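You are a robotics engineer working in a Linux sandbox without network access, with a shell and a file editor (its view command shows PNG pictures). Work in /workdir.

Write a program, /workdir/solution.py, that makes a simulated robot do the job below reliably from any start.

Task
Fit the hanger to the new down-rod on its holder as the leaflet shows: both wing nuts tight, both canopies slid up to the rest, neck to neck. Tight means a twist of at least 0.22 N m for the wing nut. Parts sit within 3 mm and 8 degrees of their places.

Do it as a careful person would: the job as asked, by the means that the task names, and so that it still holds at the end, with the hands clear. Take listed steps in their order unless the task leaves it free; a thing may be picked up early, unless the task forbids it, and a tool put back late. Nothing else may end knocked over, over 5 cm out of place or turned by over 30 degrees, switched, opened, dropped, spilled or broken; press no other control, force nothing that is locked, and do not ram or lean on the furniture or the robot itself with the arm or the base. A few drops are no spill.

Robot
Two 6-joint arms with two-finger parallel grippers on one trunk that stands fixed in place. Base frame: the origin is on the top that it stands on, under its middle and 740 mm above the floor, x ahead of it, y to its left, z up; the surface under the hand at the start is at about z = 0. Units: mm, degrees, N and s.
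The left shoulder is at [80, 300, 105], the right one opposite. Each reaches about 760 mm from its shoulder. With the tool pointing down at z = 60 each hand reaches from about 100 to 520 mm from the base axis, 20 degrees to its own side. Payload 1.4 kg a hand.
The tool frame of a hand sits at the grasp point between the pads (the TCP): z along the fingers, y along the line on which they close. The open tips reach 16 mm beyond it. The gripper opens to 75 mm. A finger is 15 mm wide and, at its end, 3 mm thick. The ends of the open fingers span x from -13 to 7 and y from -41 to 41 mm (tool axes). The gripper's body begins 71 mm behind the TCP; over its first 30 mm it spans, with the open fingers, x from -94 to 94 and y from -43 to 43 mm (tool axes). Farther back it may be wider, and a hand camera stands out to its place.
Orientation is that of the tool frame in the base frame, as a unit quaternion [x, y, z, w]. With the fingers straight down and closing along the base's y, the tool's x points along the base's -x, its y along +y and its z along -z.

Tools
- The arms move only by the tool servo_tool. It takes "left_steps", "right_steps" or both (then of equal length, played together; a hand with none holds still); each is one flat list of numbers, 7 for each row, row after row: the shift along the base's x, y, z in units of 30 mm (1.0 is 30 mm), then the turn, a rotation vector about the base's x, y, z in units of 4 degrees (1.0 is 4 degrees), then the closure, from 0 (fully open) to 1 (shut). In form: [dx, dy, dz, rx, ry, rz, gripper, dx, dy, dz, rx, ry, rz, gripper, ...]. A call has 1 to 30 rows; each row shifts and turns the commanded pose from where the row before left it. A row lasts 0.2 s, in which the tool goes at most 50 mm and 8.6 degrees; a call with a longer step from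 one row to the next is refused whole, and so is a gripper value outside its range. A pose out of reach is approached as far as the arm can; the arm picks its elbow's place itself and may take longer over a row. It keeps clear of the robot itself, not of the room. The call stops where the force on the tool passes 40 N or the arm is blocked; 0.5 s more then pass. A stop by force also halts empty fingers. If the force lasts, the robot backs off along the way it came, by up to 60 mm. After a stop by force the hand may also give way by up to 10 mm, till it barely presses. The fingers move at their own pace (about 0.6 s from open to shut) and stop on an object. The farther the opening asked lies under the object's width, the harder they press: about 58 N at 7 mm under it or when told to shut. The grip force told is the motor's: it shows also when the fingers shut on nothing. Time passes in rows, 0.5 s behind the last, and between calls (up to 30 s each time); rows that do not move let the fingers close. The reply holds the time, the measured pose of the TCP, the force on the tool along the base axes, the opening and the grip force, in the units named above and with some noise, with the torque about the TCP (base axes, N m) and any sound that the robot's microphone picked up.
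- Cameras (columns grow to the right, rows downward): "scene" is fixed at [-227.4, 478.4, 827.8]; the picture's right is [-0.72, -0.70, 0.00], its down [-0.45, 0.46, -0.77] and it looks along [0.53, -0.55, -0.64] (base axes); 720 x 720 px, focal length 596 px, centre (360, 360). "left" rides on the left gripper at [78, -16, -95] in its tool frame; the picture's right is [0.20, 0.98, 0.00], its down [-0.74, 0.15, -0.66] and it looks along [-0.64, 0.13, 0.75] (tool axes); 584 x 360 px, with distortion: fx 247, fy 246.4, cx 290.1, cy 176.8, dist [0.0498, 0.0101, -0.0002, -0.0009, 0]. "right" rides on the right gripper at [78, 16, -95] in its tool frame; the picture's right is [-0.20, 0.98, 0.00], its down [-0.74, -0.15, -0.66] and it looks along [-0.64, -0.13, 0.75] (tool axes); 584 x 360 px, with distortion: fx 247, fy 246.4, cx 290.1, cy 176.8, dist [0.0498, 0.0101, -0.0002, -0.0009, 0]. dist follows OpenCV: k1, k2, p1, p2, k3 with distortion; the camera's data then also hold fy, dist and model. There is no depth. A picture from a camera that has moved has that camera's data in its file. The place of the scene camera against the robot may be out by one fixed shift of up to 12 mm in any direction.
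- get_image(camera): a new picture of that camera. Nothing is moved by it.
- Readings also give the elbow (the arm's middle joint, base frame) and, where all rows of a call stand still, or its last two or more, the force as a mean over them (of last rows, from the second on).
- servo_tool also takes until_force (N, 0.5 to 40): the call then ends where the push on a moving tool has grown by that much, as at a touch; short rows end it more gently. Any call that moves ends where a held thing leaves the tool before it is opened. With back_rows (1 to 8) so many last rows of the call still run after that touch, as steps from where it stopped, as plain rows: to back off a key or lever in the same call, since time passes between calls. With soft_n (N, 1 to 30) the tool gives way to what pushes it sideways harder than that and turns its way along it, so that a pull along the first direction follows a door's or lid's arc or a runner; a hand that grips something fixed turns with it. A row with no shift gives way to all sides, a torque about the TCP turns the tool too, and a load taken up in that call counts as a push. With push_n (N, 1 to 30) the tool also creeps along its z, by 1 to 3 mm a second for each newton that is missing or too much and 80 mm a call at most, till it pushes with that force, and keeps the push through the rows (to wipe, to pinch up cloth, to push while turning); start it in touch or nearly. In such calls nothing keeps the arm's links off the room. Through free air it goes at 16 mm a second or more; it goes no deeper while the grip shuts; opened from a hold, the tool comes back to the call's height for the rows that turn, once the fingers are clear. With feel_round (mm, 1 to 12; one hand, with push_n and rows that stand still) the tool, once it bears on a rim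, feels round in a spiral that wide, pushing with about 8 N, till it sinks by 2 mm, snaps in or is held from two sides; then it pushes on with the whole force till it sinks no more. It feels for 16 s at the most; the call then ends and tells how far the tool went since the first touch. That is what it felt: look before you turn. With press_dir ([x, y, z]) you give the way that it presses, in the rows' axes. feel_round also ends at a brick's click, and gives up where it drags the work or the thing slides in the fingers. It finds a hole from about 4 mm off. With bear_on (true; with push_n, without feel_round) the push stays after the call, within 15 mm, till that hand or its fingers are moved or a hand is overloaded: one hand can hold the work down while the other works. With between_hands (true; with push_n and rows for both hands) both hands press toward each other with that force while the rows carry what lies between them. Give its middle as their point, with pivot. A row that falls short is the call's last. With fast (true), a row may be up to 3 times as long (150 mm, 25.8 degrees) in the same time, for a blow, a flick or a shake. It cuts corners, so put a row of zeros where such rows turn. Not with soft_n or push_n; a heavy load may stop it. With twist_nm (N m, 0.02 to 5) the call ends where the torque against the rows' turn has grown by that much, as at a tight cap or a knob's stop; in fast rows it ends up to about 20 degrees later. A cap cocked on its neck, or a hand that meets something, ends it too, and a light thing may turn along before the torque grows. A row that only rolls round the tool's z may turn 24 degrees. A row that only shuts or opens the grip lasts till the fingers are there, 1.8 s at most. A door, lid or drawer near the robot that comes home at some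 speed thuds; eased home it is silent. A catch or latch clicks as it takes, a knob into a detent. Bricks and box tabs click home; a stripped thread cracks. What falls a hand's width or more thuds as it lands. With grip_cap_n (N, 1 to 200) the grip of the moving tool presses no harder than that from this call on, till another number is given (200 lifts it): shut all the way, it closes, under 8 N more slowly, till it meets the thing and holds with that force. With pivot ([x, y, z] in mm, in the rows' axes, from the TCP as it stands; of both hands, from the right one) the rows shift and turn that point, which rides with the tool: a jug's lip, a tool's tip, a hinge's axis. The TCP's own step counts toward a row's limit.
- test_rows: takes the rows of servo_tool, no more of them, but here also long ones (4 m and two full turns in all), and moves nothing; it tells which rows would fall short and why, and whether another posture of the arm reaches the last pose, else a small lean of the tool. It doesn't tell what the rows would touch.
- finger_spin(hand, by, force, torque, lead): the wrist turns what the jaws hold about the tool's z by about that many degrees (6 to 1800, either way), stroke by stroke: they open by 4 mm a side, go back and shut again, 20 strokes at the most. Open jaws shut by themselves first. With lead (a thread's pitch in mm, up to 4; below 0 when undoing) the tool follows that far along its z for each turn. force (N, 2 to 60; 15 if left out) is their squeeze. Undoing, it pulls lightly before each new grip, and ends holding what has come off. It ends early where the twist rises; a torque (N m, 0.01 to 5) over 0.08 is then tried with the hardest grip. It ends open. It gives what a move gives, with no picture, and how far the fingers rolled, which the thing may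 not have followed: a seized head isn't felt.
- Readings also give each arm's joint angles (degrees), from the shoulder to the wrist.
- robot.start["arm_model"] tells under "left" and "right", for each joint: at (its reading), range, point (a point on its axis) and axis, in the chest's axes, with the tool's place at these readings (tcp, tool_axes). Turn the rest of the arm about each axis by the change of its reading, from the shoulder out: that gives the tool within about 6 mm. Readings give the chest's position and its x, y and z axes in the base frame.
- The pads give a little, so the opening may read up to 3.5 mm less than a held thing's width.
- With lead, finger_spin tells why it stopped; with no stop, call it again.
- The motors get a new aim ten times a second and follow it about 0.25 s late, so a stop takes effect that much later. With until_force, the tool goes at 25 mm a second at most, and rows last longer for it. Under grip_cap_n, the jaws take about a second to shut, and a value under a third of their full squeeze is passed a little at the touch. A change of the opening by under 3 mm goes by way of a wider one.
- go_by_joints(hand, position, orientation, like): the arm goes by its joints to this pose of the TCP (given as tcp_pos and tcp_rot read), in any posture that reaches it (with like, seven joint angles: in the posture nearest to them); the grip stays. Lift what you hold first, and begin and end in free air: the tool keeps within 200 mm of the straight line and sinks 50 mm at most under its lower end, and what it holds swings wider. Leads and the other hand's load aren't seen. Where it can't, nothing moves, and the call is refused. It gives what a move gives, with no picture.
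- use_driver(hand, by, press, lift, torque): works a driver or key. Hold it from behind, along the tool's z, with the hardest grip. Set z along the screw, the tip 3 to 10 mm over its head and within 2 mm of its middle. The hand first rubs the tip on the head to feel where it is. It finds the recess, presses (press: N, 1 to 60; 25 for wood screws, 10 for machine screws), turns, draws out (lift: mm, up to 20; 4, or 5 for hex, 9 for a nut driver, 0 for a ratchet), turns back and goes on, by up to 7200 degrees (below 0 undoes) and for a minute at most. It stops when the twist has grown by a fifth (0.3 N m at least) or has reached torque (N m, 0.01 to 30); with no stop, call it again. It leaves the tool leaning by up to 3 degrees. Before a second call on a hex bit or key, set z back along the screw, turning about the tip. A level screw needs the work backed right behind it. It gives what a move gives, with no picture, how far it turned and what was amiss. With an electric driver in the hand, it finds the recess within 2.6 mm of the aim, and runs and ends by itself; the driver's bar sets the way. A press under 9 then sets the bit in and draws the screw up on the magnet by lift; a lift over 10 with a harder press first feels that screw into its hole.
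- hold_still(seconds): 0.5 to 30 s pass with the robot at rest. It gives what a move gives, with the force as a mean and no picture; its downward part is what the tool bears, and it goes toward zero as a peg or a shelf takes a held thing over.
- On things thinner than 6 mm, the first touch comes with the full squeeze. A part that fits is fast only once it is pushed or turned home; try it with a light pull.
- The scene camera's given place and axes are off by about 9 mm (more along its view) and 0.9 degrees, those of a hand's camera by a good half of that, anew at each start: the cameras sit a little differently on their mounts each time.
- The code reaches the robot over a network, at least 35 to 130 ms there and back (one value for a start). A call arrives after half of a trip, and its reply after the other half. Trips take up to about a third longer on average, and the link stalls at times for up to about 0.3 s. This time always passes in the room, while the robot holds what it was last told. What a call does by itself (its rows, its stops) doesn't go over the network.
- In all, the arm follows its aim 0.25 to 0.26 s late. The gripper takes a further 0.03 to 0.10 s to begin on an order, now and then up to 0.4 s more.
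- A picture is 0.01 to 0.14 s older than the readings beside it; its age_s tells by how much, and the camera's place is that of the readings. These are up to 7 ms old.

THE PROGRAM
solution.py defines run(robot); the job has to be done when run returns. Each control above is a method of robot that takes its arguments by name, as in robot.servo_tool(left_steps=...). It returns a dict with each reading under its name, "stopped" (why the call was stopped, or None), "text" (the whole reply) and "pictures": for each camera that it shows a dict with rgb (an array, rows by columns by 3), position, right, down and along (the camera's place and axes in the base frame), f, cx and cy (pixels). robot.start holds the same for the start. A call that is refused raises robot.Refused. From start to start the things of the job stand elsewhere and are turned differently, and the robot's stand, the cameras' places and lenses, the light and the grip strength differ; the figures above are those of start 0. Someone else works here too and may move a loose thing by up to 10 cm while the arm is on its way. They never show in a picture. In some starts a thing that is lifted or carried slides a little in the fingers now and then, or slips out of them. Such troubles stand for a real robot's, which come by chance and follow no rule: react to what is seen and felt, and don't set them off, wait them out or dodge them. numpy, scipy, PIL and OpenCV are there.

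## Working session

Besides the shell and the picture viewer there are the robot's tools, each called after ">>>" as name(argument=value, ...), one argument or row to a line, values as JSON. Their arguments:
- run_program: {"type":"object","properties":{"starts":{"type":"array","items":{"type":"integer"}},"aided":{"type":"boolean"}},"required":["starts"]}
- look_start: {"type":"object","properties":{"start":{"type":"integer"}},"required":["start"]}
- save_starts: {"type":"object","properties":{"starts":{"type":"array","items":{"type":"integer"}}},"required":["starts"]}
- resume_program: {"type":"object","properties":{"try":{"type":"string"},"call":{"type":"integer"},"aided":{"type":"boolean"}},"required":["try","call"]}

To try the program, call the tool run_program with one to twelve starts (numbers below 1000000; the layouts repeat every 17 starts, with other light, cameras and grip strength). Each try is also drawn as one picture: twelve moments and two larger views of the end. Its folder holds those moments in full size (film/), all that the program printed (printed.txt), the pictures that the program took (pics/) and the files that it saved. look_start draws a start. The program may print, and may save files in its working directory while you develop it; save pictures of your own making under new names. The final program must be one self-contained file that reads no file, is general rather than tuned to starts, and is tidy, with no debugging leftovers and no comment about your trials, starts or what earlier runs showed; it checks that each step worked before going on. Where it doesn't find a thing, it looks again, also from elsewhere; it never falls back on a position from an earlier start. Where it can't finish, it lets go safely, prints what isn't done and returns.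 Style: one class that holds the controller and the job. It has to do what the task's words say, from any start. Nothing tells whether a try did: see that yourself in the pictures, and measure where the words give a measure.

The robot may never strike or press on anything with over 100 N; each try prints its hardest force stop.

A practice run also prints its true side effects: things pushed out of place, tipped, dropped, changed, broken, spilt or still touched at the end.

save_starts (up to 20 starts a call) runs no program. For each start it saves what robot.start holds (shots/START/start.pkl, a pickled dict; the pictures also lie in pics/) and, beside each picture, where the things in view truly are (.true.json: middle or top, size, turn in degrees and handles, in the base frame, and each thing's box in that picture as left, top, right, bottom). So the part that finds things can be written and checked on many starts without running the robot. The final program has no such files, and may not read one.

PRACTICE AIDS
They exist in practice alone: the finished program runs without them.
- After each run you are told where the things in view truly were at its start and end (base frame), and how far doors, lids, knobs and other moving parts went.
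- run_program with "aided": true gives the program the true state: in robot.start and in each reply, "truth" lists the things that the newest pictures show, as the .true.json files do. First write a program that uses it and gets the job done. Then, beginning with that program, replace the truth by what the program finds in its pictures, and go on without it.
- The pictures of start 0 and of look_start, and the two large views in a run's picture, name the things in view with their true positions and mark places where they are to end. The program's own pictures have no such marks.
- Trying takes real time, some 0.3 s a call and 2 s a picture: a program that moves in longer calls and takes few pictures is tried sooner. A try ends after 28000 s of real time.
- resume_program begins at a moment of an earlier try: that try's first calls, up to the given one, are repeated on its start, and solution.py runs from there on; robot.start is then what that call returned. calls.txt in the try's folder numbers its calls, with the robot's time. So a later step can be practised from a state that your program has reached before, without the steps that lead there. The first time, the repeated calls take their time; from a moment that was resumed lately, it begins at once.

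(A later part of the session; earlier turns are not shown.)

```bash
cd /workdir && sed -n 330,660p src/e_job.py
```

```text
    def lookouts(self, arm, points, near, far, unlike=(), steep=50):
        """Batches of tool poses from which the camera sees one of the points, the handiest first.

        Those that look along a direction in unlike come last.
        """
        chance, count = self.chance, 4000
        points = np.atleast_2d(points)[chance.integers(len(np.atleast_2d(points)), size=count)]
        towards = unit(np.c_[chance.uniform(-1, 1, (count, 2)) * np.tan(np.radians(steep)), -np.ones(count)])
        rays = unit(np.c_[chance.uniform(-0.35, 0.35, count), chance.uniform(-0.45, -0.12, count), np.ones(count)])
        frames = []
        for ahead, other in ((towards, chance.normal(size=(count, 3))), (rays, X)):
            aside = unit(np.cross(ahead, other))
            frames.append(np.stack([aside, np.cross(ahead, aside), ahead], -1))
        cameras, ranges = np.tile(np.eye(4), (count, 1, 1)), chance.uniform(near, far, count)
        cameras[:, :3, :3] = frames[0] @ frames[1].transpose(0, 2, 1)
        cameras[:, :3, 3] = points - towards * ranges[:, None]
        tools = cameras @ inverse(arm.mount)
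        joints, costs = self.reach_costs(arm, tools)
        costs += self.effort(arm, joints) + (ranges - near) / 40 + 6 * (1 + towards[:, 2])
        for direction in unlike:
            costs += 8 * np.maximum(1 - np.degrees(np.arccos(np.clip(towards @ direction, -1, 1))) / 35, 0)
        order = np.argsort(costs)[:min(np.isfinite(costs).sum(), 600)]
        balls, solids, gap = self.balls(arm), self.obstacles(arm), 18 + self.unsureness(arm)
        for first in range(0, len(order), 50):
            batch = order[first:first + 50]
            sight = points[batch, None] - towards[batch, None] * np.linspace(12, near, 25)[:, None]
            free = gaps_to(BENCH_SOLIDS, sight, np.linspace(1, 10, 25)) > 0
            free &= clearance(self.root(arm), joints[batch], balls, solids) > gap
            if free.any():
                yield tools[batch[free]]

    def effort(self, arm, joints):
        return np.abs((joints - self.posture(arm)) * [1, 1, 1, 0.6, 0.6, 0.4]).max(-1) / 40

    def holds_for(self, arm, thing, frame, solids):
        """The grasps of the thing lying at this frame that the arm can make: holds in its frame, widths and costs."""
        tools, widths = grasps_of(thing.kind, frame)
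        costs = (np.degrees(np.arccos(-tools[:, 2, 2].clip(-1, 1))) / 35) ** 2
        for width in set(widths):
            own = tools[widths == width]
            costs[widths == width] += self.pose_costs(arm, visits(own, 25 * Z), width + thing.kind.slack, solids)
        able = np.isfinite(costs)
        return Record(holds=inverse(frame) @ tools[able], widths=widths[able], costs=costs[able])

    def plan(self, arm, thing, grasps, target, solids):
        """The best of these grasps with which the arm takes the thing to the target, or None."""
        kind, best = thing.kind, None
        goals = np.concatenate([frame @ kind.symmetries for frame in target.frames])
        for width in set(grasps.widths):
            holds = grasps.holds[grasps.widths == width]
            ends = (goals[:, None] @ holds).reshape(-1, 4, 4)
            stages = visits(ends, -target.way * (target.entry + target.approach))
            stages += [(turned(np.eye(4), turn(Z, -angle), target.marks[0]) @ stages[0][0], 6)
                       for angle in np.arange(target.sweep, 0, -30)]
            costs = self.pose_costs(arm, stages, width + kind.slack - 2, solids)
            sight = unit(np.repeat(goals[:, :3, 3], len(holds), 0) - (ends @ arm.mount)[:, :3, 3])
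            costs = (costs + 6 * target.care * (1 + sight[:, 2])).reshape(len(goals), -1)
            costs += grasps.costs[grasps.widths == width]
            goal, hold = np.unravel_index(costs.argmin(), costs.shape)
            if costs.min() < (best.cost if best else np.inf):
                best = Record(arm=arm, thing=thing, target=target, cost=costs.min(), hold=holds[hold], width=width,
                              goal=goals[goal], staging=False)
        return best

    def best_plan(self, thing, grasps, targets, solids):
        """The best plan of both arms; the later targets are second choices."""
        best = None
        for rank, target in enumerate(targets):
            for hand, arm in self.arms.items():
                if len(grasps[hand].holds) and (best is None or best.cost > 1.5 * rank):
                    plan = self.plan(arm, thing, grasps[hand], target, solids[hand])
                    if plan and (best is None or plan.cost + 1.5 * rank < best.cost):
                        best, plan.cost = plan, plan.cost + 1.5 * rank
        return best

    def free_spots(self, thing):
        """Places on the mat with room around them, the roomiest and handiest first."""
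        spots = lattice(np.arange(-300, -40, 20), np.arange(-620, 380, 20), [20])
        solids = np.r_[self.obstacles(self.arms["left"], [thing], planning=True), WORKROOM]
        room = distances(solids, spots * [1, 1, 0.2]).min(0) - min(thing.kind.radius, 60)
        reach = np.min([np.abs(np.linalg.norm(spots - self.root(arm)[:3, 3], axis=1) - 370)
                        for arm in self.arms.values()], 0)
        merit = np.minimum(room, 60) - reach / 5 - np.linalg.norm(spots - thing.frame[:3, 3], axis=1) / 20
        chosen = []
        for spot in spots[np.argsort(-merit)][:(room > 12).sum()]:
            if room[(spots == spot).all(1)][0] > 12 and all(np.linalg.norm(spot - other) > 70 for other in chosen):
                chosen.append(spot)
        return np.array(chosen) * [1, 1, 0]

    def staging_plan(self, thing, grasps, targets, solids, limit):
        """A plan to lay the thing down where it can be taken anew for the targets, at a cost under the limit."""
        kind, best, found = thing.kind, None, 0
        rests = kind.rests[1:2] if kind is CANOPY else kind.rests[:1]
        rounded = kind.turns > 2 and kind is not CANOPY
        for spot in self.free_spots(thing):
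            for rest, yaw in [(rest, yaw) for rest in rests for yaw in range(0, 1 if rounded else 360, 30)]:
                frame = pose(spot, turn(Z, yaw)) @ rest
                if distances(solids["left"], apply(frame, kind.corners[::5])).min() < 8:
                    continue
                anew = {hand: self.holds_for(arm, thing, frame, solids[hand]) for hand, arm in self.arms.items()}
                second = self.best_plan(thing, anew, targets, solids)
                if second and second.cost < limit:
                    first = self.best_plan(thing, grasps, [target_of([frame], care=0.2)], solids)
                    if first and max(first.cost, second.cost) < limit:
                        found += 1
                        first.cost, first.staging = first.cost + second.cost, True
                        best = first if best is None or first.cost < best.cost else best
            if found > 2 or best and best.cost < 6:
                break
        return best

    def choose(self, kind, targets):
        """Which part of the kind to take and how: straight to a target if that is easy, else to a better place."""
        options = []
        for thing in self.things:
            if thing.kind is kind and not thing.done:
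                solids = {hand: self.obstacles(arm, [thing], planning=True) for hand, arm in self.arms.items()}
                grasps = {hand: self.holds_for(arm, thing, thing.frame, solids[hand]) for hand, arm in self.arms.items()}
                options.append((self.best_plan(thing, grasps, targets, solids), thing, grasps, solids))
        direct = min((plan for plan, *_ in options if plan), key=lambda plan: plan.cost, default=None)
        if direct and (direct.cost < 7 or direct.thing.staged):
            return direct
        options.sort(key=lambda option: min(np.min(own.costs, initial=99) for own in option[2].values()))
        for _, thing, grasps, solids in options:
            if any(len(own.holds) for own in grasps.values()):
                staging = self.staging_plan(thing, grasps, targets, solids, direct.cost - 1 if direct else np.inf)
                if staging:
                    return staging
        return direct

    # ---- looking over the bench ----

    def find_stand(self):
        """Where the robot stands at the bench, roughly, from the scene camera."""
        picture = self.robot.get_image(camera="scene")["pictures"]["scene"]
        found = find_bench(Record(rgb=picture["rgb"], lens=lens_of(picture), camera=camera_of(picture), hidden=None,
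                                  fields={}))
        stand = inverse(found.frame)
        self.errors[:3] = *stand[:2, 3], heading(stand[:3, 0])
        return found.share

    def sights(self, arm, view, cameras, spots):
        """How well cameras with this view's lens and fingers would see each spot, from 0 to 1."""
        local = (spots - cameras[:, None, :3, 3]) @ cameras[:, :3, :3]
        pixels, ranges = to_pixels(view.lens, local), np.linalg.norm(local, axis=2)
        seen = (local[..., 2] > 20) & in_frame(view.lens, pixels, 15)
        seen &= sample(cv2.dilate(view.hidden, np.ones((21, 21))), pixels, cv2.INTER_NEAREST) == 0
        solids = np.r_[BENCH_SOLIDS, moved(ROBOT_SOLIDS, self.stand())]
        some = seen.any(0)
        seen[:, some] &= ~screened(solids[solids[:, 2] > 19], cameras[:, :3, 3], spots[some])
        steep = (cameras[:, 2:3, 3] - spots[:, 2]) / ranges
        return seen * np.clip((420 - ranges) / 100, 0, 1) * np.clip((steep - 0.4) / 0.2, 0, 1)

    def best_lookout(self, arm, view, spots, needs, unlike=()):
        """The tool pose that shows most of what is still needed of the spots, and how much that is."""
        batches = list(self.lookouts(arm, spots[needs > 0], 200, 310, unlike, steep=40))
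        if not batches:
            return None, 0
        tools = np.concatenate(batches)[:250]
        gains = np.minimum(self.sights(arm, view, tools @ arm.mount, spots[needs > 0]), needs[needs > 0]).sum(1)
        merits = gains / (4 + self.effort(arm, joints_for(self.root(arm), tools)))
        for direction in unlike:
            merits *= np.clip(np.linalg.norm((tools @ arm.mount)[:, :3, 2] - direction, axis=1) / 0.6, 0.05, 1)
        return tools[merits.argmax()], gains[merits.argmax()]

    def look_from(self, arm, tool):
        """Go to a tool pose and look; the view also tells what is known to stand in it, apart from the wood."""
        self.travel(arm, tool, still=3)
        view = self.look(arm)
        links = [arm_solids(link_frames(self.root(own), self.posture(own))) for own in (arm, self.other(arm))]
        fitted = [moved(thing.kind.solids, thing.frame) for thing in self.things if thing.done]
        view.screens = solid_mesh(np.concatenate([ROOM_SOLIDS, moved(ROBOT_SOLIDS, self.stand()), links[0][:2], links[1], *fitted]))
        return view

    def anchor(self, arm):
        """Learn the arm's errors from views of the wooden fixtures from several sides."""
        edges = BENCH_MESH.edges[BENCH_MESH.edges[..., 2].min(1) > 1]
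        lengths = np.linalg.norm(edges[:, 1] - edges[:, 0], axis=1)
        edges = edges[self.chance.choice(len(edges), 300, p=lengths / lengths.sum())]
        marks = edges[:, 0] + self.chance.uniform(size=(300, 1)) * (edges[:, 1] - edges[:, 0]) + Z
        self.set_jaws(arm, 0)
        view, views, tried = self.picture(arm), [], []
        for _ in range(8):
            tool, _ = self.best_lookout(arm, view, marks, np.ones(len(marks)), tried)
            if tool is not None:
                view = self.look_from(arm, tool)
                tried.append(view.camera[:3, 2])
                views += [view] * view.anchored
            if len(views) == 3:
                return views
        raise Trouble("the holder is not seen")

    def survey(self, spots, views=(), times=2.0):
        """Take pictures till each spot has been seen so many times, as far as the arms can."""
        views, needs = list(views), np.full(len(spots), times)
        for view in views:
            needs -= self.sights(view.arm, view, view.camera[None], spots)[0]
        reaches = {hand: np.linalg.norm(spots - self.root(arm)[:3, 3], axis=1) for hand, arm in self.arms.items()}
        for arm in self.arms.values():
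            own = (reaches[arm.name] < 700) & (reaches[arm.name] <= reaches[self.other(arm).name])
            view = None
            while (own * needs).max() > 0.3 and len(views) < 40:
                if view is None:
                    self.park(self.other(arm))
                    self.set_jaws(arm, 0)
                    view = self.picture(arm)
                tool, gain = self.best_lookout(arm, view, spots, own * needs)
                self.say("gain", gain, np.maximum(own * needs, 0).sum())  #dev
                if gain < min(7, len(spots) / 20):
                    break
                view = self.look_from(arm, tool)
                views.append(view)
                needs -= self.sights(arm, view, view.camera[None], spots)[0]
        return views

    def close_views(self, point, count=2):
        """Pictures of a point from nearby and from different sides, by the nearer arm if it can."""
        views = []
        for arm in sorted(self.arms.values(), key=lambda arm: np.linalg.norm(self.root(arm)[:3, 3] - point)):
            while len(views) < count:
                self.park(self.other(arm))
                tools = next(self.lookouts(arm, point, 140, 260, [unit(point - view.camera[:3, 3]) for view in views]), None)
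                if tools is None:
                    break
                arm.closure = 1.0
                views.append(self.look_from(arm, tools[0]))
        return views

    def lacking(self, kind):
        return sum(needed is kind for _, needed, _ in STEPS) - sum(thing.kind is kind for thing in self.things)

    def add_part(self, stock, kind, found, views):
        if kind is BOLT:
            found.frame = find_flats(views_on(views, kind, found.frame, self.scenery()), found.frame, self.scenery(), 1)
        spread = spread_of(2, 2, 2, 4, 4, 4) if found.leaning else spread_of(2, 2, 0.6, 0.6, 0.6, 4)
        spread[3:] *= min(1, 30 / kind.radius)
        if kind is ROD:
            spread = widened(spread, seen_from(found.frame, spread_of(0, 0, 0, 4, 0, 0)))
        self.things.append(Record(kind=kind, frame=found.frame, spread=spread, done=False, staged=False))
        cross_out(stock, self.things[-1])
        self.say("found", kind.name, found.frame[:3, 3], found.share, found.leaning)  #dev

    def take_stock(self, views, spots):
        """Add the lacking parts that the views show among the spots; doubtful ones are looked at more closely."""
        stock = colour_map(views, spots)
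        for thing in self.things:
            cross_out(stock, thing)
        for kind in filter(self.lacking, KINDS):
            doubtful = []
            for proposal in islice(proposals(stock, kind), self.lacking(kind) + 4):
                found = identify(views, kind, proposal, self.scenery())
                if found and found.share > 0.56 and not found.leaning and kind is not ROD:
                    self.add_part(stock, kind, found, views)
                elif found and found.share > 0.25:
                    doubtful.append((found.share * proposal.score, proposal, found))
                if self.lacking(kind) <= sum(found.share > 0.5 for *_, found in doubtful):
                    break
            for _, proposal, found in sorted(doubtful, key=lambda entry: -entry[0]):
                place = found.frame[:3, 3]
                if self.lacking(kind) and all(np.linalg.norm(place - thing.frame[:3, 3]) > 10 for thing in self.things):
                    self.say("doubtful", kind.name, place, found.share, proposal.score, found.leaning)  #dev
                    if kind is ROD:
                        close = [view for end in (-X, X) for view in self.close_views(apply(found.frame, ROD_HOLE * end))]
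                        found = close and find_holes(close, found.frame, self.scenery())
                    else:
                        close = self.close_views(place)
                        found = identify(close, kind, proposal, self.scenery())
                    if found and found.share > 0.4:
                        self.add_part(stock, kind, found, close)

    def find_parts(self, views=()):
        """Search for the lacking parts, first around the place where one was lost, then all over the bench."""
        solids = np.r_[BENCH_SOLIDS[BENCH_SOLIDS[:, 2] > 19], moved(ROBOT_SOLIDS, self.stand()), UNDER_SHELF]
        spots = SPOTS[distances(solids, SPOTS).min(0) > 8]
        apart = 0 * spots[:, 0] if self.last_seen is None else np.linalg.norm((spots - self.last_seen)[:, :2], axis=1)
        for radius in (2000, 2000) if self.last_seen is None else (125, 260, 2000):
            self.searching = any(map(self.lacking, KINDS))
            if self.searching:
                self.take_stock(self.survey(spots[apart < radius], views), spots[apart < radius])
                views = ()
        self.searching = False

    # ---- seeing parts closely ----

    def watch(self, thing):
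        """Carry this thing's pose along with the arms' errors from now on."""
        self.watched = thing
        self.doubt[WATCHED, :] = self.doubt[:, WATCHED] = 0
        if thing:
            self.doubt[WATCHED, WATCHED] = thing.spread @ thing.spread.T

    def refine(self, arm, thing, view, leeways=(0.0, 2.5), least=0.33):
        """Improve a resting thing's pose from the arm's newest view; False where it is not seen there."""
        if thing is not self.watched:
            self.watch(thing)
        slopes = -self.camera_slopes(arm, thing.frame[:3, 3])
        slopes[:, WATCHED] = np.eye(6)
        around, best = self.scenery([thing]), None
        for leeway in leeways:
            doubt = self.doubt.copy()
            doubt[WATCHED, WATCHED] += spread_of(leeway, leeway, 0.3 * leeway, leeway, leeway, 3 * leeway) ** 2
            spread = root_of(slopes @ doubt @ slopes.T + VIEW_NOISE ** 2)
            found = locate([view], thing.kind, thing.frame, spread, around)
            self.last = found  #dev
            if found.support > 6 and found.share > (best[0].share + 0.15 if best else least):
                best = found, slopes, spread, doubt
            if found.share > 0.62:
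                break
        if best:
            self.absorb(*best)
            view.camera = self.tool(arm) @ arm.mount
        return best is not None

    def refine_grip(self, arm, views):
        """Measure how the load lies in the fingers, which it may have slid between; False where it is not seen."""
        load, kind = arm.load, arm.load.thing.kind
        fingers = finger_mesh(arm.width)
        around = joined(fingers, box(-900, 900, -900, 900, 300, 301, OTHER))
        close = [Record(rgb=view.rgb, lens=view.lens, camera=arm.mount, hidden=None, fields={}) for view in views]
        band = np.zeros(views[0].rgb.shape[:2], np.uint8)
        band[int(project(close[0], [[-5, -40, -60], [-5, 40, -60]])[:, 1].min()) - 12:] = 1
        for pixel in outline(close[0], fingers, np.eye(4), placed(kind.mesh, load.grip), spacing=1).pixels:
            cv2.circle(band, tuple(pixel.round().astype(int).tolist()), 1, 1, -1)
        for view in close:
            view.hidden = band
        found = locate(close, kind, load.taken, load.doubt, around)
        self.fits = [found]  #dev
        if found.share < 0.85 * load.share:
            slid = locate(close, kind, load.taken, widened(load.doubt, SLIDE), around)
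            self.fits.append(slid)  #dev
            if slid.support > 1.25 * found.support + 4 and slid.share > found.share + 0.1:
```

```bash
cd /workdir && sed -n 660,990p src/e_job.py
```

```text
            if slid.support > 1.25 * found.support + 4 and slid.share > found.share + 0.1:
                found, load.taken, load.doubt = slid, slid.frame, widened(slid.spread, GRIP_DOUBT)
        if found.share < 0.25:
            return False
        load.grip, load.spread, load.share = found.frame, found.spread, found.share
        self.carry_along(arm, self.tool(arm))
        return True

    # ---- picking up and putting in place ----

    def grasp(self, plan):
        """Close in on the plan's part by sight and take hold of it."""
        arm, thing, kind = plan.arm, plan.thing, plan.thing.kind
        self.park(self.other(arm))
        arm.closure = 1 - (plan.width + kind.slack) / OPEN
        self.travel(arm, backed(thing.frame @ plan.hold, 40), still=3)
        for distance in (min(kind.radius / 3 + 7, 18), 0):
            view = self.look(arm)
            if not self.refine(arm, thing, view):
                raise Missing(thing)
            if kind is BOLT:
                thing.frame = find_flats([view], thing.frame, self.scenery([thing]))
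            tool = thing.frame @ plan.hold
            if distance:
                self.glide(arm, backed(tool, distance), still=3)
        if kind is STRAP or kind is WASHER:
            self.settle(arm, shifted(tool, 3 * Z), tolerance=0.8, tries=3)
            self.glide(arm, shifted(tool, -1.3 * Z), speed=2.5, still=1)
        else:
            self.settle(arm, tool, tolerance=0.7, tries=3)
        self.shut(arm, kind.force)
        if not max(plan.width - 4.5, 0.4) < arm.width < plan.width + 2.5:
            raise Trouble(f"the fingers missed the {kind.name}")
        grip = inverse(self.tool(arm)) @ thing.frame
        grip[1, 3] = inverse(plan.hold)[1, 3]
        self.watch(None)
        arm.load = Record(thing=thing, grip=grip, taken=grip, doubt=GRIP_DOUBT, spread=GRIP_DOUBT, share=0.5,
                          width=arm.width)

    def check_load(self, arm):
        """Look at the load and measure how it lies in the fingers."""
        view = self.look(arm)
        if abs(arm.width - arm.load.width) > 3 or arm.width < 0.4 or not self.refine_grip(arm, [view]):
            raise Trouble(f"the {arm.load.thing.kind.name} has slipped")
        return view

    def let_go(self, arm, frame, spread):
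        """Open the fingers on a load that rests at this frame, draw back and look whether it does."""
        thing = arm.load.thing
        self.set_jaws(arm, arm.load.width + thing.kind.slack)
        thing.frame, thing.spread, arm.load = frame, spread, None
        self.glide(arm, backed(self.tool(arm), 40), speed=8, still=3)
        view = self.look(arm)
        return view, self.refine(arm, thing, view)

    def put_down(self, arm, goal):
        self.travel(arm, shifted(goal, 18 * Z) @ inverse(arm.load.grip), still=2)
        self.check_load(arm)
        self.glide(arm, shifted(goal, -0.7 * Z) @ inverse(arm.load.grip), speed=3, still=2)
        thing = arm.load.thing
        if not self.let_go(arm, goal, spread_of(2, 2, 0.3, 2, 2, 5))[1]:
            raise Missing(thing)

    def measure_carriers(self, arm, view, way):
        """Find how the bolts stand in their pockets or, for what goes along it, how the rod lies."""
        for thing, play in [(self.rod, ROD_PLAY)] if way is Y else [(bolt, BOLT_PLAY) for bolt in self.bolts]:
            thing.spread = widened(thing.spread * 0.5, play)
            self.watch(thing)
            self.refine(arm, thing, view, leeways=(0.0,), least=0.4)
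        self.watch(None)

    def lined_up(self, goal, target, depth):
        """The goal, moved sideways to where the bolts or the rod are at that depth past their ends."""
        if target.way is Y:
            along = self.rod.frame[:3, 0] * np.sign(self.rod.frame[1, 0])
            post = self.rod.frame[:3, 3] + (max(depth, 0) - 150.2) * along
            return shifted(turned(goal, turn_onto(Y, along), target.marks[0]), (post - target.marks[0]) * [1, 0, 1])
        if not target.bolts:
            return goal
        posts = np.array([apply(self.bolts[k].frame, (21 - max(depth, 0)) * Z) for k in target.bolts])
        offsets = (posts - target.marks) * [1, 1, 0]
        yaw = np.degrees((offsets[-1, 0] - offsets[0, 0]) / PITCH)
        return shifted(turned(goal, turn(Z, yaw)), offsets.mean(0))

    def progress(self, plan, depth):
        """How far the load's bores have at least gone onto their places, and how far they are off them sideways."""
        target = plan.target
        offsets = (apply(self.lined_up(plan.goal, target, depth) @ inverse(plan.goal), target.marks)
                   - apply(plan.thing.frame @ inverse(plan.goal), target.marks))
        along = offsets @ target.way
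        return target.entry - along.max(), np.linalg.norm(offsets - along[:, None] * target.way, axis=1).max()

    def tool_for(self, plan, depth):
        """The tool pose that holds the load at this depth on its place."""
        place, target = self.lined_up(plan.goal, plan.target, depth), plan.target
        return shifted(place, (depth - target.entry) * target.way + plan.aside) @ inverse(plan.arm.load.grip)

    def engage(self, plan, push, enough):
        """Start the load onto its place by light tries, till a picture shows it centred and deep enough."""
        arm, target, way, goal = plan.arm, plan.target, plan.target.way, plan.goal
        plan.aside = np.zeros(3)
        self.travel(arm, self.tool_for(plan, -target.approach), still=2)
        view = self.check_load(arm)
        sight = unit(np.cross(way, np.cross(target.marks.mean(0) - view.camera[:3, 3], way)))
        for attempt in range(12):
            if way is Y or plan.thing.kind is NUT:
                self.measure_carriers(arm, view, way)
            self.glide(arm, self.tool_for(plan, -5), still=3)
            view = self.check_load(arm)
            plan.aside = PECKS[attempt % len(PECKS)] @ [sight, np.cross(way, sight)]
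            if plan.thing.kind is BOLT:
                plan.goal = turned(goal, turn(Z, TWISTS[attempt % len(TWISTS)]))
            self.settle(arm, self.tool_for(plan, -2), way, tries=4)
            self.glide(arm, self.tool_for(plan, push), speed=2.0, still=2)
            short = difference(self.tool_for(plan, push), self.tool(arm))[:3] @ way
            view = self.check_load(arm)
            depth, off = self.progress(plan, push)
            self.say("try", attempt, short, "depth", depth, "off", off)  #dev
            if enough(short, depth, off):
                return
        raise Trouble(f"the {plan.thing.kind.name} does not go onto its place")

    def slide_home(self, plan, depth):
        """Carry the load on from this depth in stages, easing back and looking where it sticks, and let go of it."""
        arm, thing, target, way, jams = plan.arm, plan.thing, plan.target, plan.target.way, 0
        while depth < target.entry + 1:
            depth = min(depth + (10 if way is Y else 7), target.entry + 1)
            self.glide(arm, self.tool_for(plan, depth), speed=2.5, still=1)
            error = difference(self.tool_for(plan, min(depth, target.entry)), self.tool(arm))[:3]
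            self.say("down", depth, error)  #dev
            if error @ way > 2.8 or np.linalg.norm(np.cross(error, way)) > 3:
                jams += 1
                if jams > 4:
                    raise Trouble(f"the {thing.kind.name} jams")
                depth -= max(error @ way, 0) + 2
                self.glide(arm, self.tool_for(plan, depth), still=3)
                self.check_load(arm)
        self.check_load(arm)
        self.say("home", target.entry, self.progress(plan, depth))  #dev
        view, seen = self.let_go(arm, self.lined_up(plan.goal, target, depth), spread_of(0.6, 0.6, 0.4, 1, 1, 1.5))
        if thing.kind is BOLT:
            self.bolts.append(thing)
        if thing.kind is ROD:
            self.rod = thing
        self.measure_carriers(arm, view, way)

    def push_canopy(self, thing, target):
        """Take a canopy that hangs on the rod anew and slide it home."""
        left = (target.frames[0] - thing.frame)[1, 3]
        solids = {hand: self.obstacles(arm, [thing, self.rod], planning=True) for hand, arm in self.arms.items()}
        start = shifted(target.frames[0], -left * Y)
        grasps = {hand: self.holds_for(arm, thing, start, solids[hand]) for hand, arm in self.arms.items()}
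        plans = [self.plan(arm, Record(kind=Record(**{**vars(CANOPY), "symmetries": np.eye(4)[None]})), grasps[hand],
                           target_of(target.frames, way=Y, approach=left / 2), solids[hand])
                 for hand, arm in self.arms.items() if len(grasps[hand].holds)]
        plan = min(filter(None, plans), key=lambda plan: plan.cost, default=None)
        if plan is None:
            raise Trouble("the canopy cannot be reached on the rod")
        plan.thing, plan.target, plan.aside, thing.frame = thing, target, np.zeros(3), start
        thing.spread = spread_of(1, 1, 1, 4, 1, 2)
        self.watch(None)
        self.grasp(plan)
        self.slide_home(plan, target.entry - left)

    # ---- the wing nuts ----

    def stroke(self, arm, axis, start, angle, **options):
        """Turn the hand clockwise about the upright axis, from the tool pose start, following the thread."""
        angles = np.linspace(0, angle, int(abs(angle) / 7.8) + 2)[1:]
        tools = [shifted(turned(start, turn(Z, -part), axis), -LEAD * part / 360 * Z) for part in angles]
        return self.follow(arm, joints_for(self.root(arm), np.array(tools)), **options)

    def start_nut(self, plan):
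        """Set the nut on its bolt's end and give it a first turn under a light push."""
        arm, nut = plan.arm, plan.thing
        self.engage(plan, 3, lambda short, depth, off: depth > 0.7 and off < 1.2)
        plan.axis = apply(self.bolts[plan.target.bolts[0]].frame, 21 * Z)
        plan.last_yaw, plan.frictions = heading(plan.goal[:3, 0]) - plan.target.sweep, [0.1]
        self.stroke(arm, plan.axis, self.tool_for(plan, 3), plan.target.sweep, still=1, twist_nm=0.3)
        self.check_load(arm)
        arm.load, nut.plan = None, plan
        nut.frame = pose((*plan.axis[:2], nut.frame[2, 3]), turn(Z, heading(nut.frame[:3, 0])))

    def nut_grip(self, plan, angle):
        """The tool pose at the nut's present height, that far before the end of the hand's stroke."""
        return pose((*plan.axis[:2], plan.thing.frame[2, 3]), turn(Z, plan.last_yaw + angle)) @ plan.hold

    def tighten(self, plan, snug=False):
        """Turn the nut by quarter turns, held in turn by its hub and its wings' ends, till the twist is reached."""
        arm, nut, least = plan.arm, plan.thing, min(plan.target.sweep - 90, 45)

        def room():
            return least + (heading(nut.frame[:3, 0]) - plan.last_yaw - least) % 90

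        def now():
            return wrap(heading((self.tool(arm) @ inverse(plan.hold))[:3, 0]) - plan.last_yaw - 60) + 60

        for count in range(60):
            self.set_jaws(arm, 50)
            self.stroke(arm, plan.axis, self.nut_grip(plan, now()), now() - room() - 2, still=2)
            nut.spread = spread_of(0.4, 0.4, 0.4, 1, 1, 5)
            self.watch(nut)
            seen = self.refine(arm, nut, self.look(arm), least=0.45)
            angle, height = room(), nut.frame[2, 3]
            self.say("nut", count, seen, nut.frame[:3, 3], angle)  #dev
            if count == 12 and height > NUT_HEIGHT + 7:
                raise Trouble("the wing nut does not run down its thread")
            if abs(angle - now()) > 4:
                self.glide(arm, self.nut_grip(plan, angle))
            self.shut(arm, NUT.force)
            if arm.width < 10:
                raise Missing(nut)
            start = shifted(self.nut_grip(plan, angle), -Z * (height > NUT_HEIGHT + 6.5))
            if not snug and self.stroke(arm, plan.axis, start, angle, twist_nm=0.22):
                plan.frictions.append(self.reply[arm.name + "_torque"][2])
            twist = self.reply[arm.name + "_torque"][2] - np.median(plan.frictions)
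            while now() > 4 and twist < TIGHT:
                self.stroke(arm, plan.axis, self.nut_grip(plan, now() - 2.5 * max(twist, 0) / 0.55), 5, still=2)
                twist = self.reply[arm.name + "_torque"][2] - np.median(plan.frictions)
                self.say("twist", now(), twist)  #dev
            nut.frame = shifted(turned(nut.frame, turn(Z, now() - angle)), -LEAD * (angle - now()) / 360 * Z)
            snug = twist > 0.13
            if twist >= TIGHT:
                if height > NUT_HEIGHT + 2.5:
                    raise Trouble("the wing nut binds on its thread")
                self.set_jaws(arm, 50)
                self.watch(None)
                self.glide(arm, shifted(self.tool(arm), 35 * Z), speed=8)
                return
        raise Trouble("the wing nut does not come tight")

    def retighten(self, nut):
        plan, arm = nut.plan, nut.plan.arm
        self.park(self.other(arm))
        arm.closure = 1 - 50 / OPEN
        self.travel(arm, shifted(self.nut_grip(plan, 60), 35 * Z), still=2)
        self.look(arm)
        self.glide(arm, self.nut_grip(plan, 60))
        self.tighten(plan, snug=True)

    # ---- the job ----

    def fit_part(self, kind, targets):
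        """Fetch a part of this kind and fit it; False where it had to be laid down for another grasp first."""
        plan = self.choose(kind, targets)
        if plan is None:
            raise Trouble(f"no {kind.name} can be taken to its place")
        arm, thing = plan.arm, plan.thing
        self.say("PLAN", kind.name, arm.name, plan.cost, plan.staging, plan.width, plan.goal[:3, 3], plan.target.sweep)  #dev
        self.grasp(plan)
        self.glide(arm, shifted(self.tool(arm), 25 * Z), still=2)
        self.check_load(arm)
        if plan.staging:
            thing.staged = True
            self.put_down(arm, plan.goal)
            return False
        if kind is NUT:
            self.start_nut(plan)
            self.tighten(plan)
        else:
            self.engage(plan, 5, lambda short, depth, off: short < 2.2 and depth > 2.5 and off < 3.5)
            self.slide_home(plan, 5)
        if plan.target is not targets[0] and kind is CANOPY:
            self.push_canopy(thing, targets[0])
        thing.done = True
        return True

    def lose(self, thing):
        """Forget where a part is."""
        self.watch(None)
        self.things = [other for other in self.things if other is not thing]
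        self.last_seen = thing.frame[:3, 3]

    def lay_aside(self, arm):
        """Put the load down wherever there is room for it."""
        thing = arm.load.thing
        grasp = Record(holds=inverse(arm.load.grip)[None], widths=np.array([arm.load.width]), costs=np.zeros(1))
        for spot in self.free_spots(thing):
            frames = [pose(spot, turn(Z, yaw)) @ rest for rest in thing.kind.rests for yaw in range(0, 360, 30)]
            plan = self.plan(arm, thing, grasp, target_of(frames, care=0.2), self.obstacles(arm))
            if plan:
                return self.put_down(arm, plan.goal)
        raise Trouble(f"there is no room to put the {thing.kind.name} down")

    def recover(self, trouble):
        """Bring the hands into free air and empty them."""
        for arm in self.arms.values():
            if arm.load:
                self.carry_along(arm, self.tool(arm))
                self.set_jaws(arm, 0)
                if abs(arm.width - arm.load.width) > 3 or arm.width < 0.4:
                    self.lose(arm.load.thing)
                    arm.load = None
                else:
                    self.lay_aside(arm)
            elif clearance(self.root(arm), self.posture(arm), self.balls(arm), self.obstacles(arm))[0] < 12:
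                self.set_jaws(arm, max(arm.width + 4, OPEN * (1 - arm.closure)))
                self.glide(arm, backed(self.tool(arm), 35))
        if isinstance(trouble, Missing):
            self.lose(trouble.args[0])

    def do_step(self, kind, targets):
        for _ in range(8):
            try:
                self.find_parts()
                self.checkpoint(kind.name)  #dev
                if self.fit_part(kind, targets):
                    return
            except Trouble as trouble:
                self.say("TROUBLE", type(trouble).__name__, "" if isinstance(trouble, Missing) else trouble)  #dev
                self.troubles += 1  #dev
                if self.troubles > self.patience: raise  #dev
                self.recover(trouble)
        raise Trouble("too many tries")

    def get_ready(self):
        """Learn where the robot, its cameras and the parts are."""
        share = self.find_stand()
        self.calibrate()
        if share < 0.55:
            for arm in self.arms.values():
                self.park(arm)
            self.find_stand()
        views = []
        for arm in list(self.arms.values())[::-1]:
            self.park(self.other(arm))
            views += self.anchor(arm)
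        self.find_parts(views)
```

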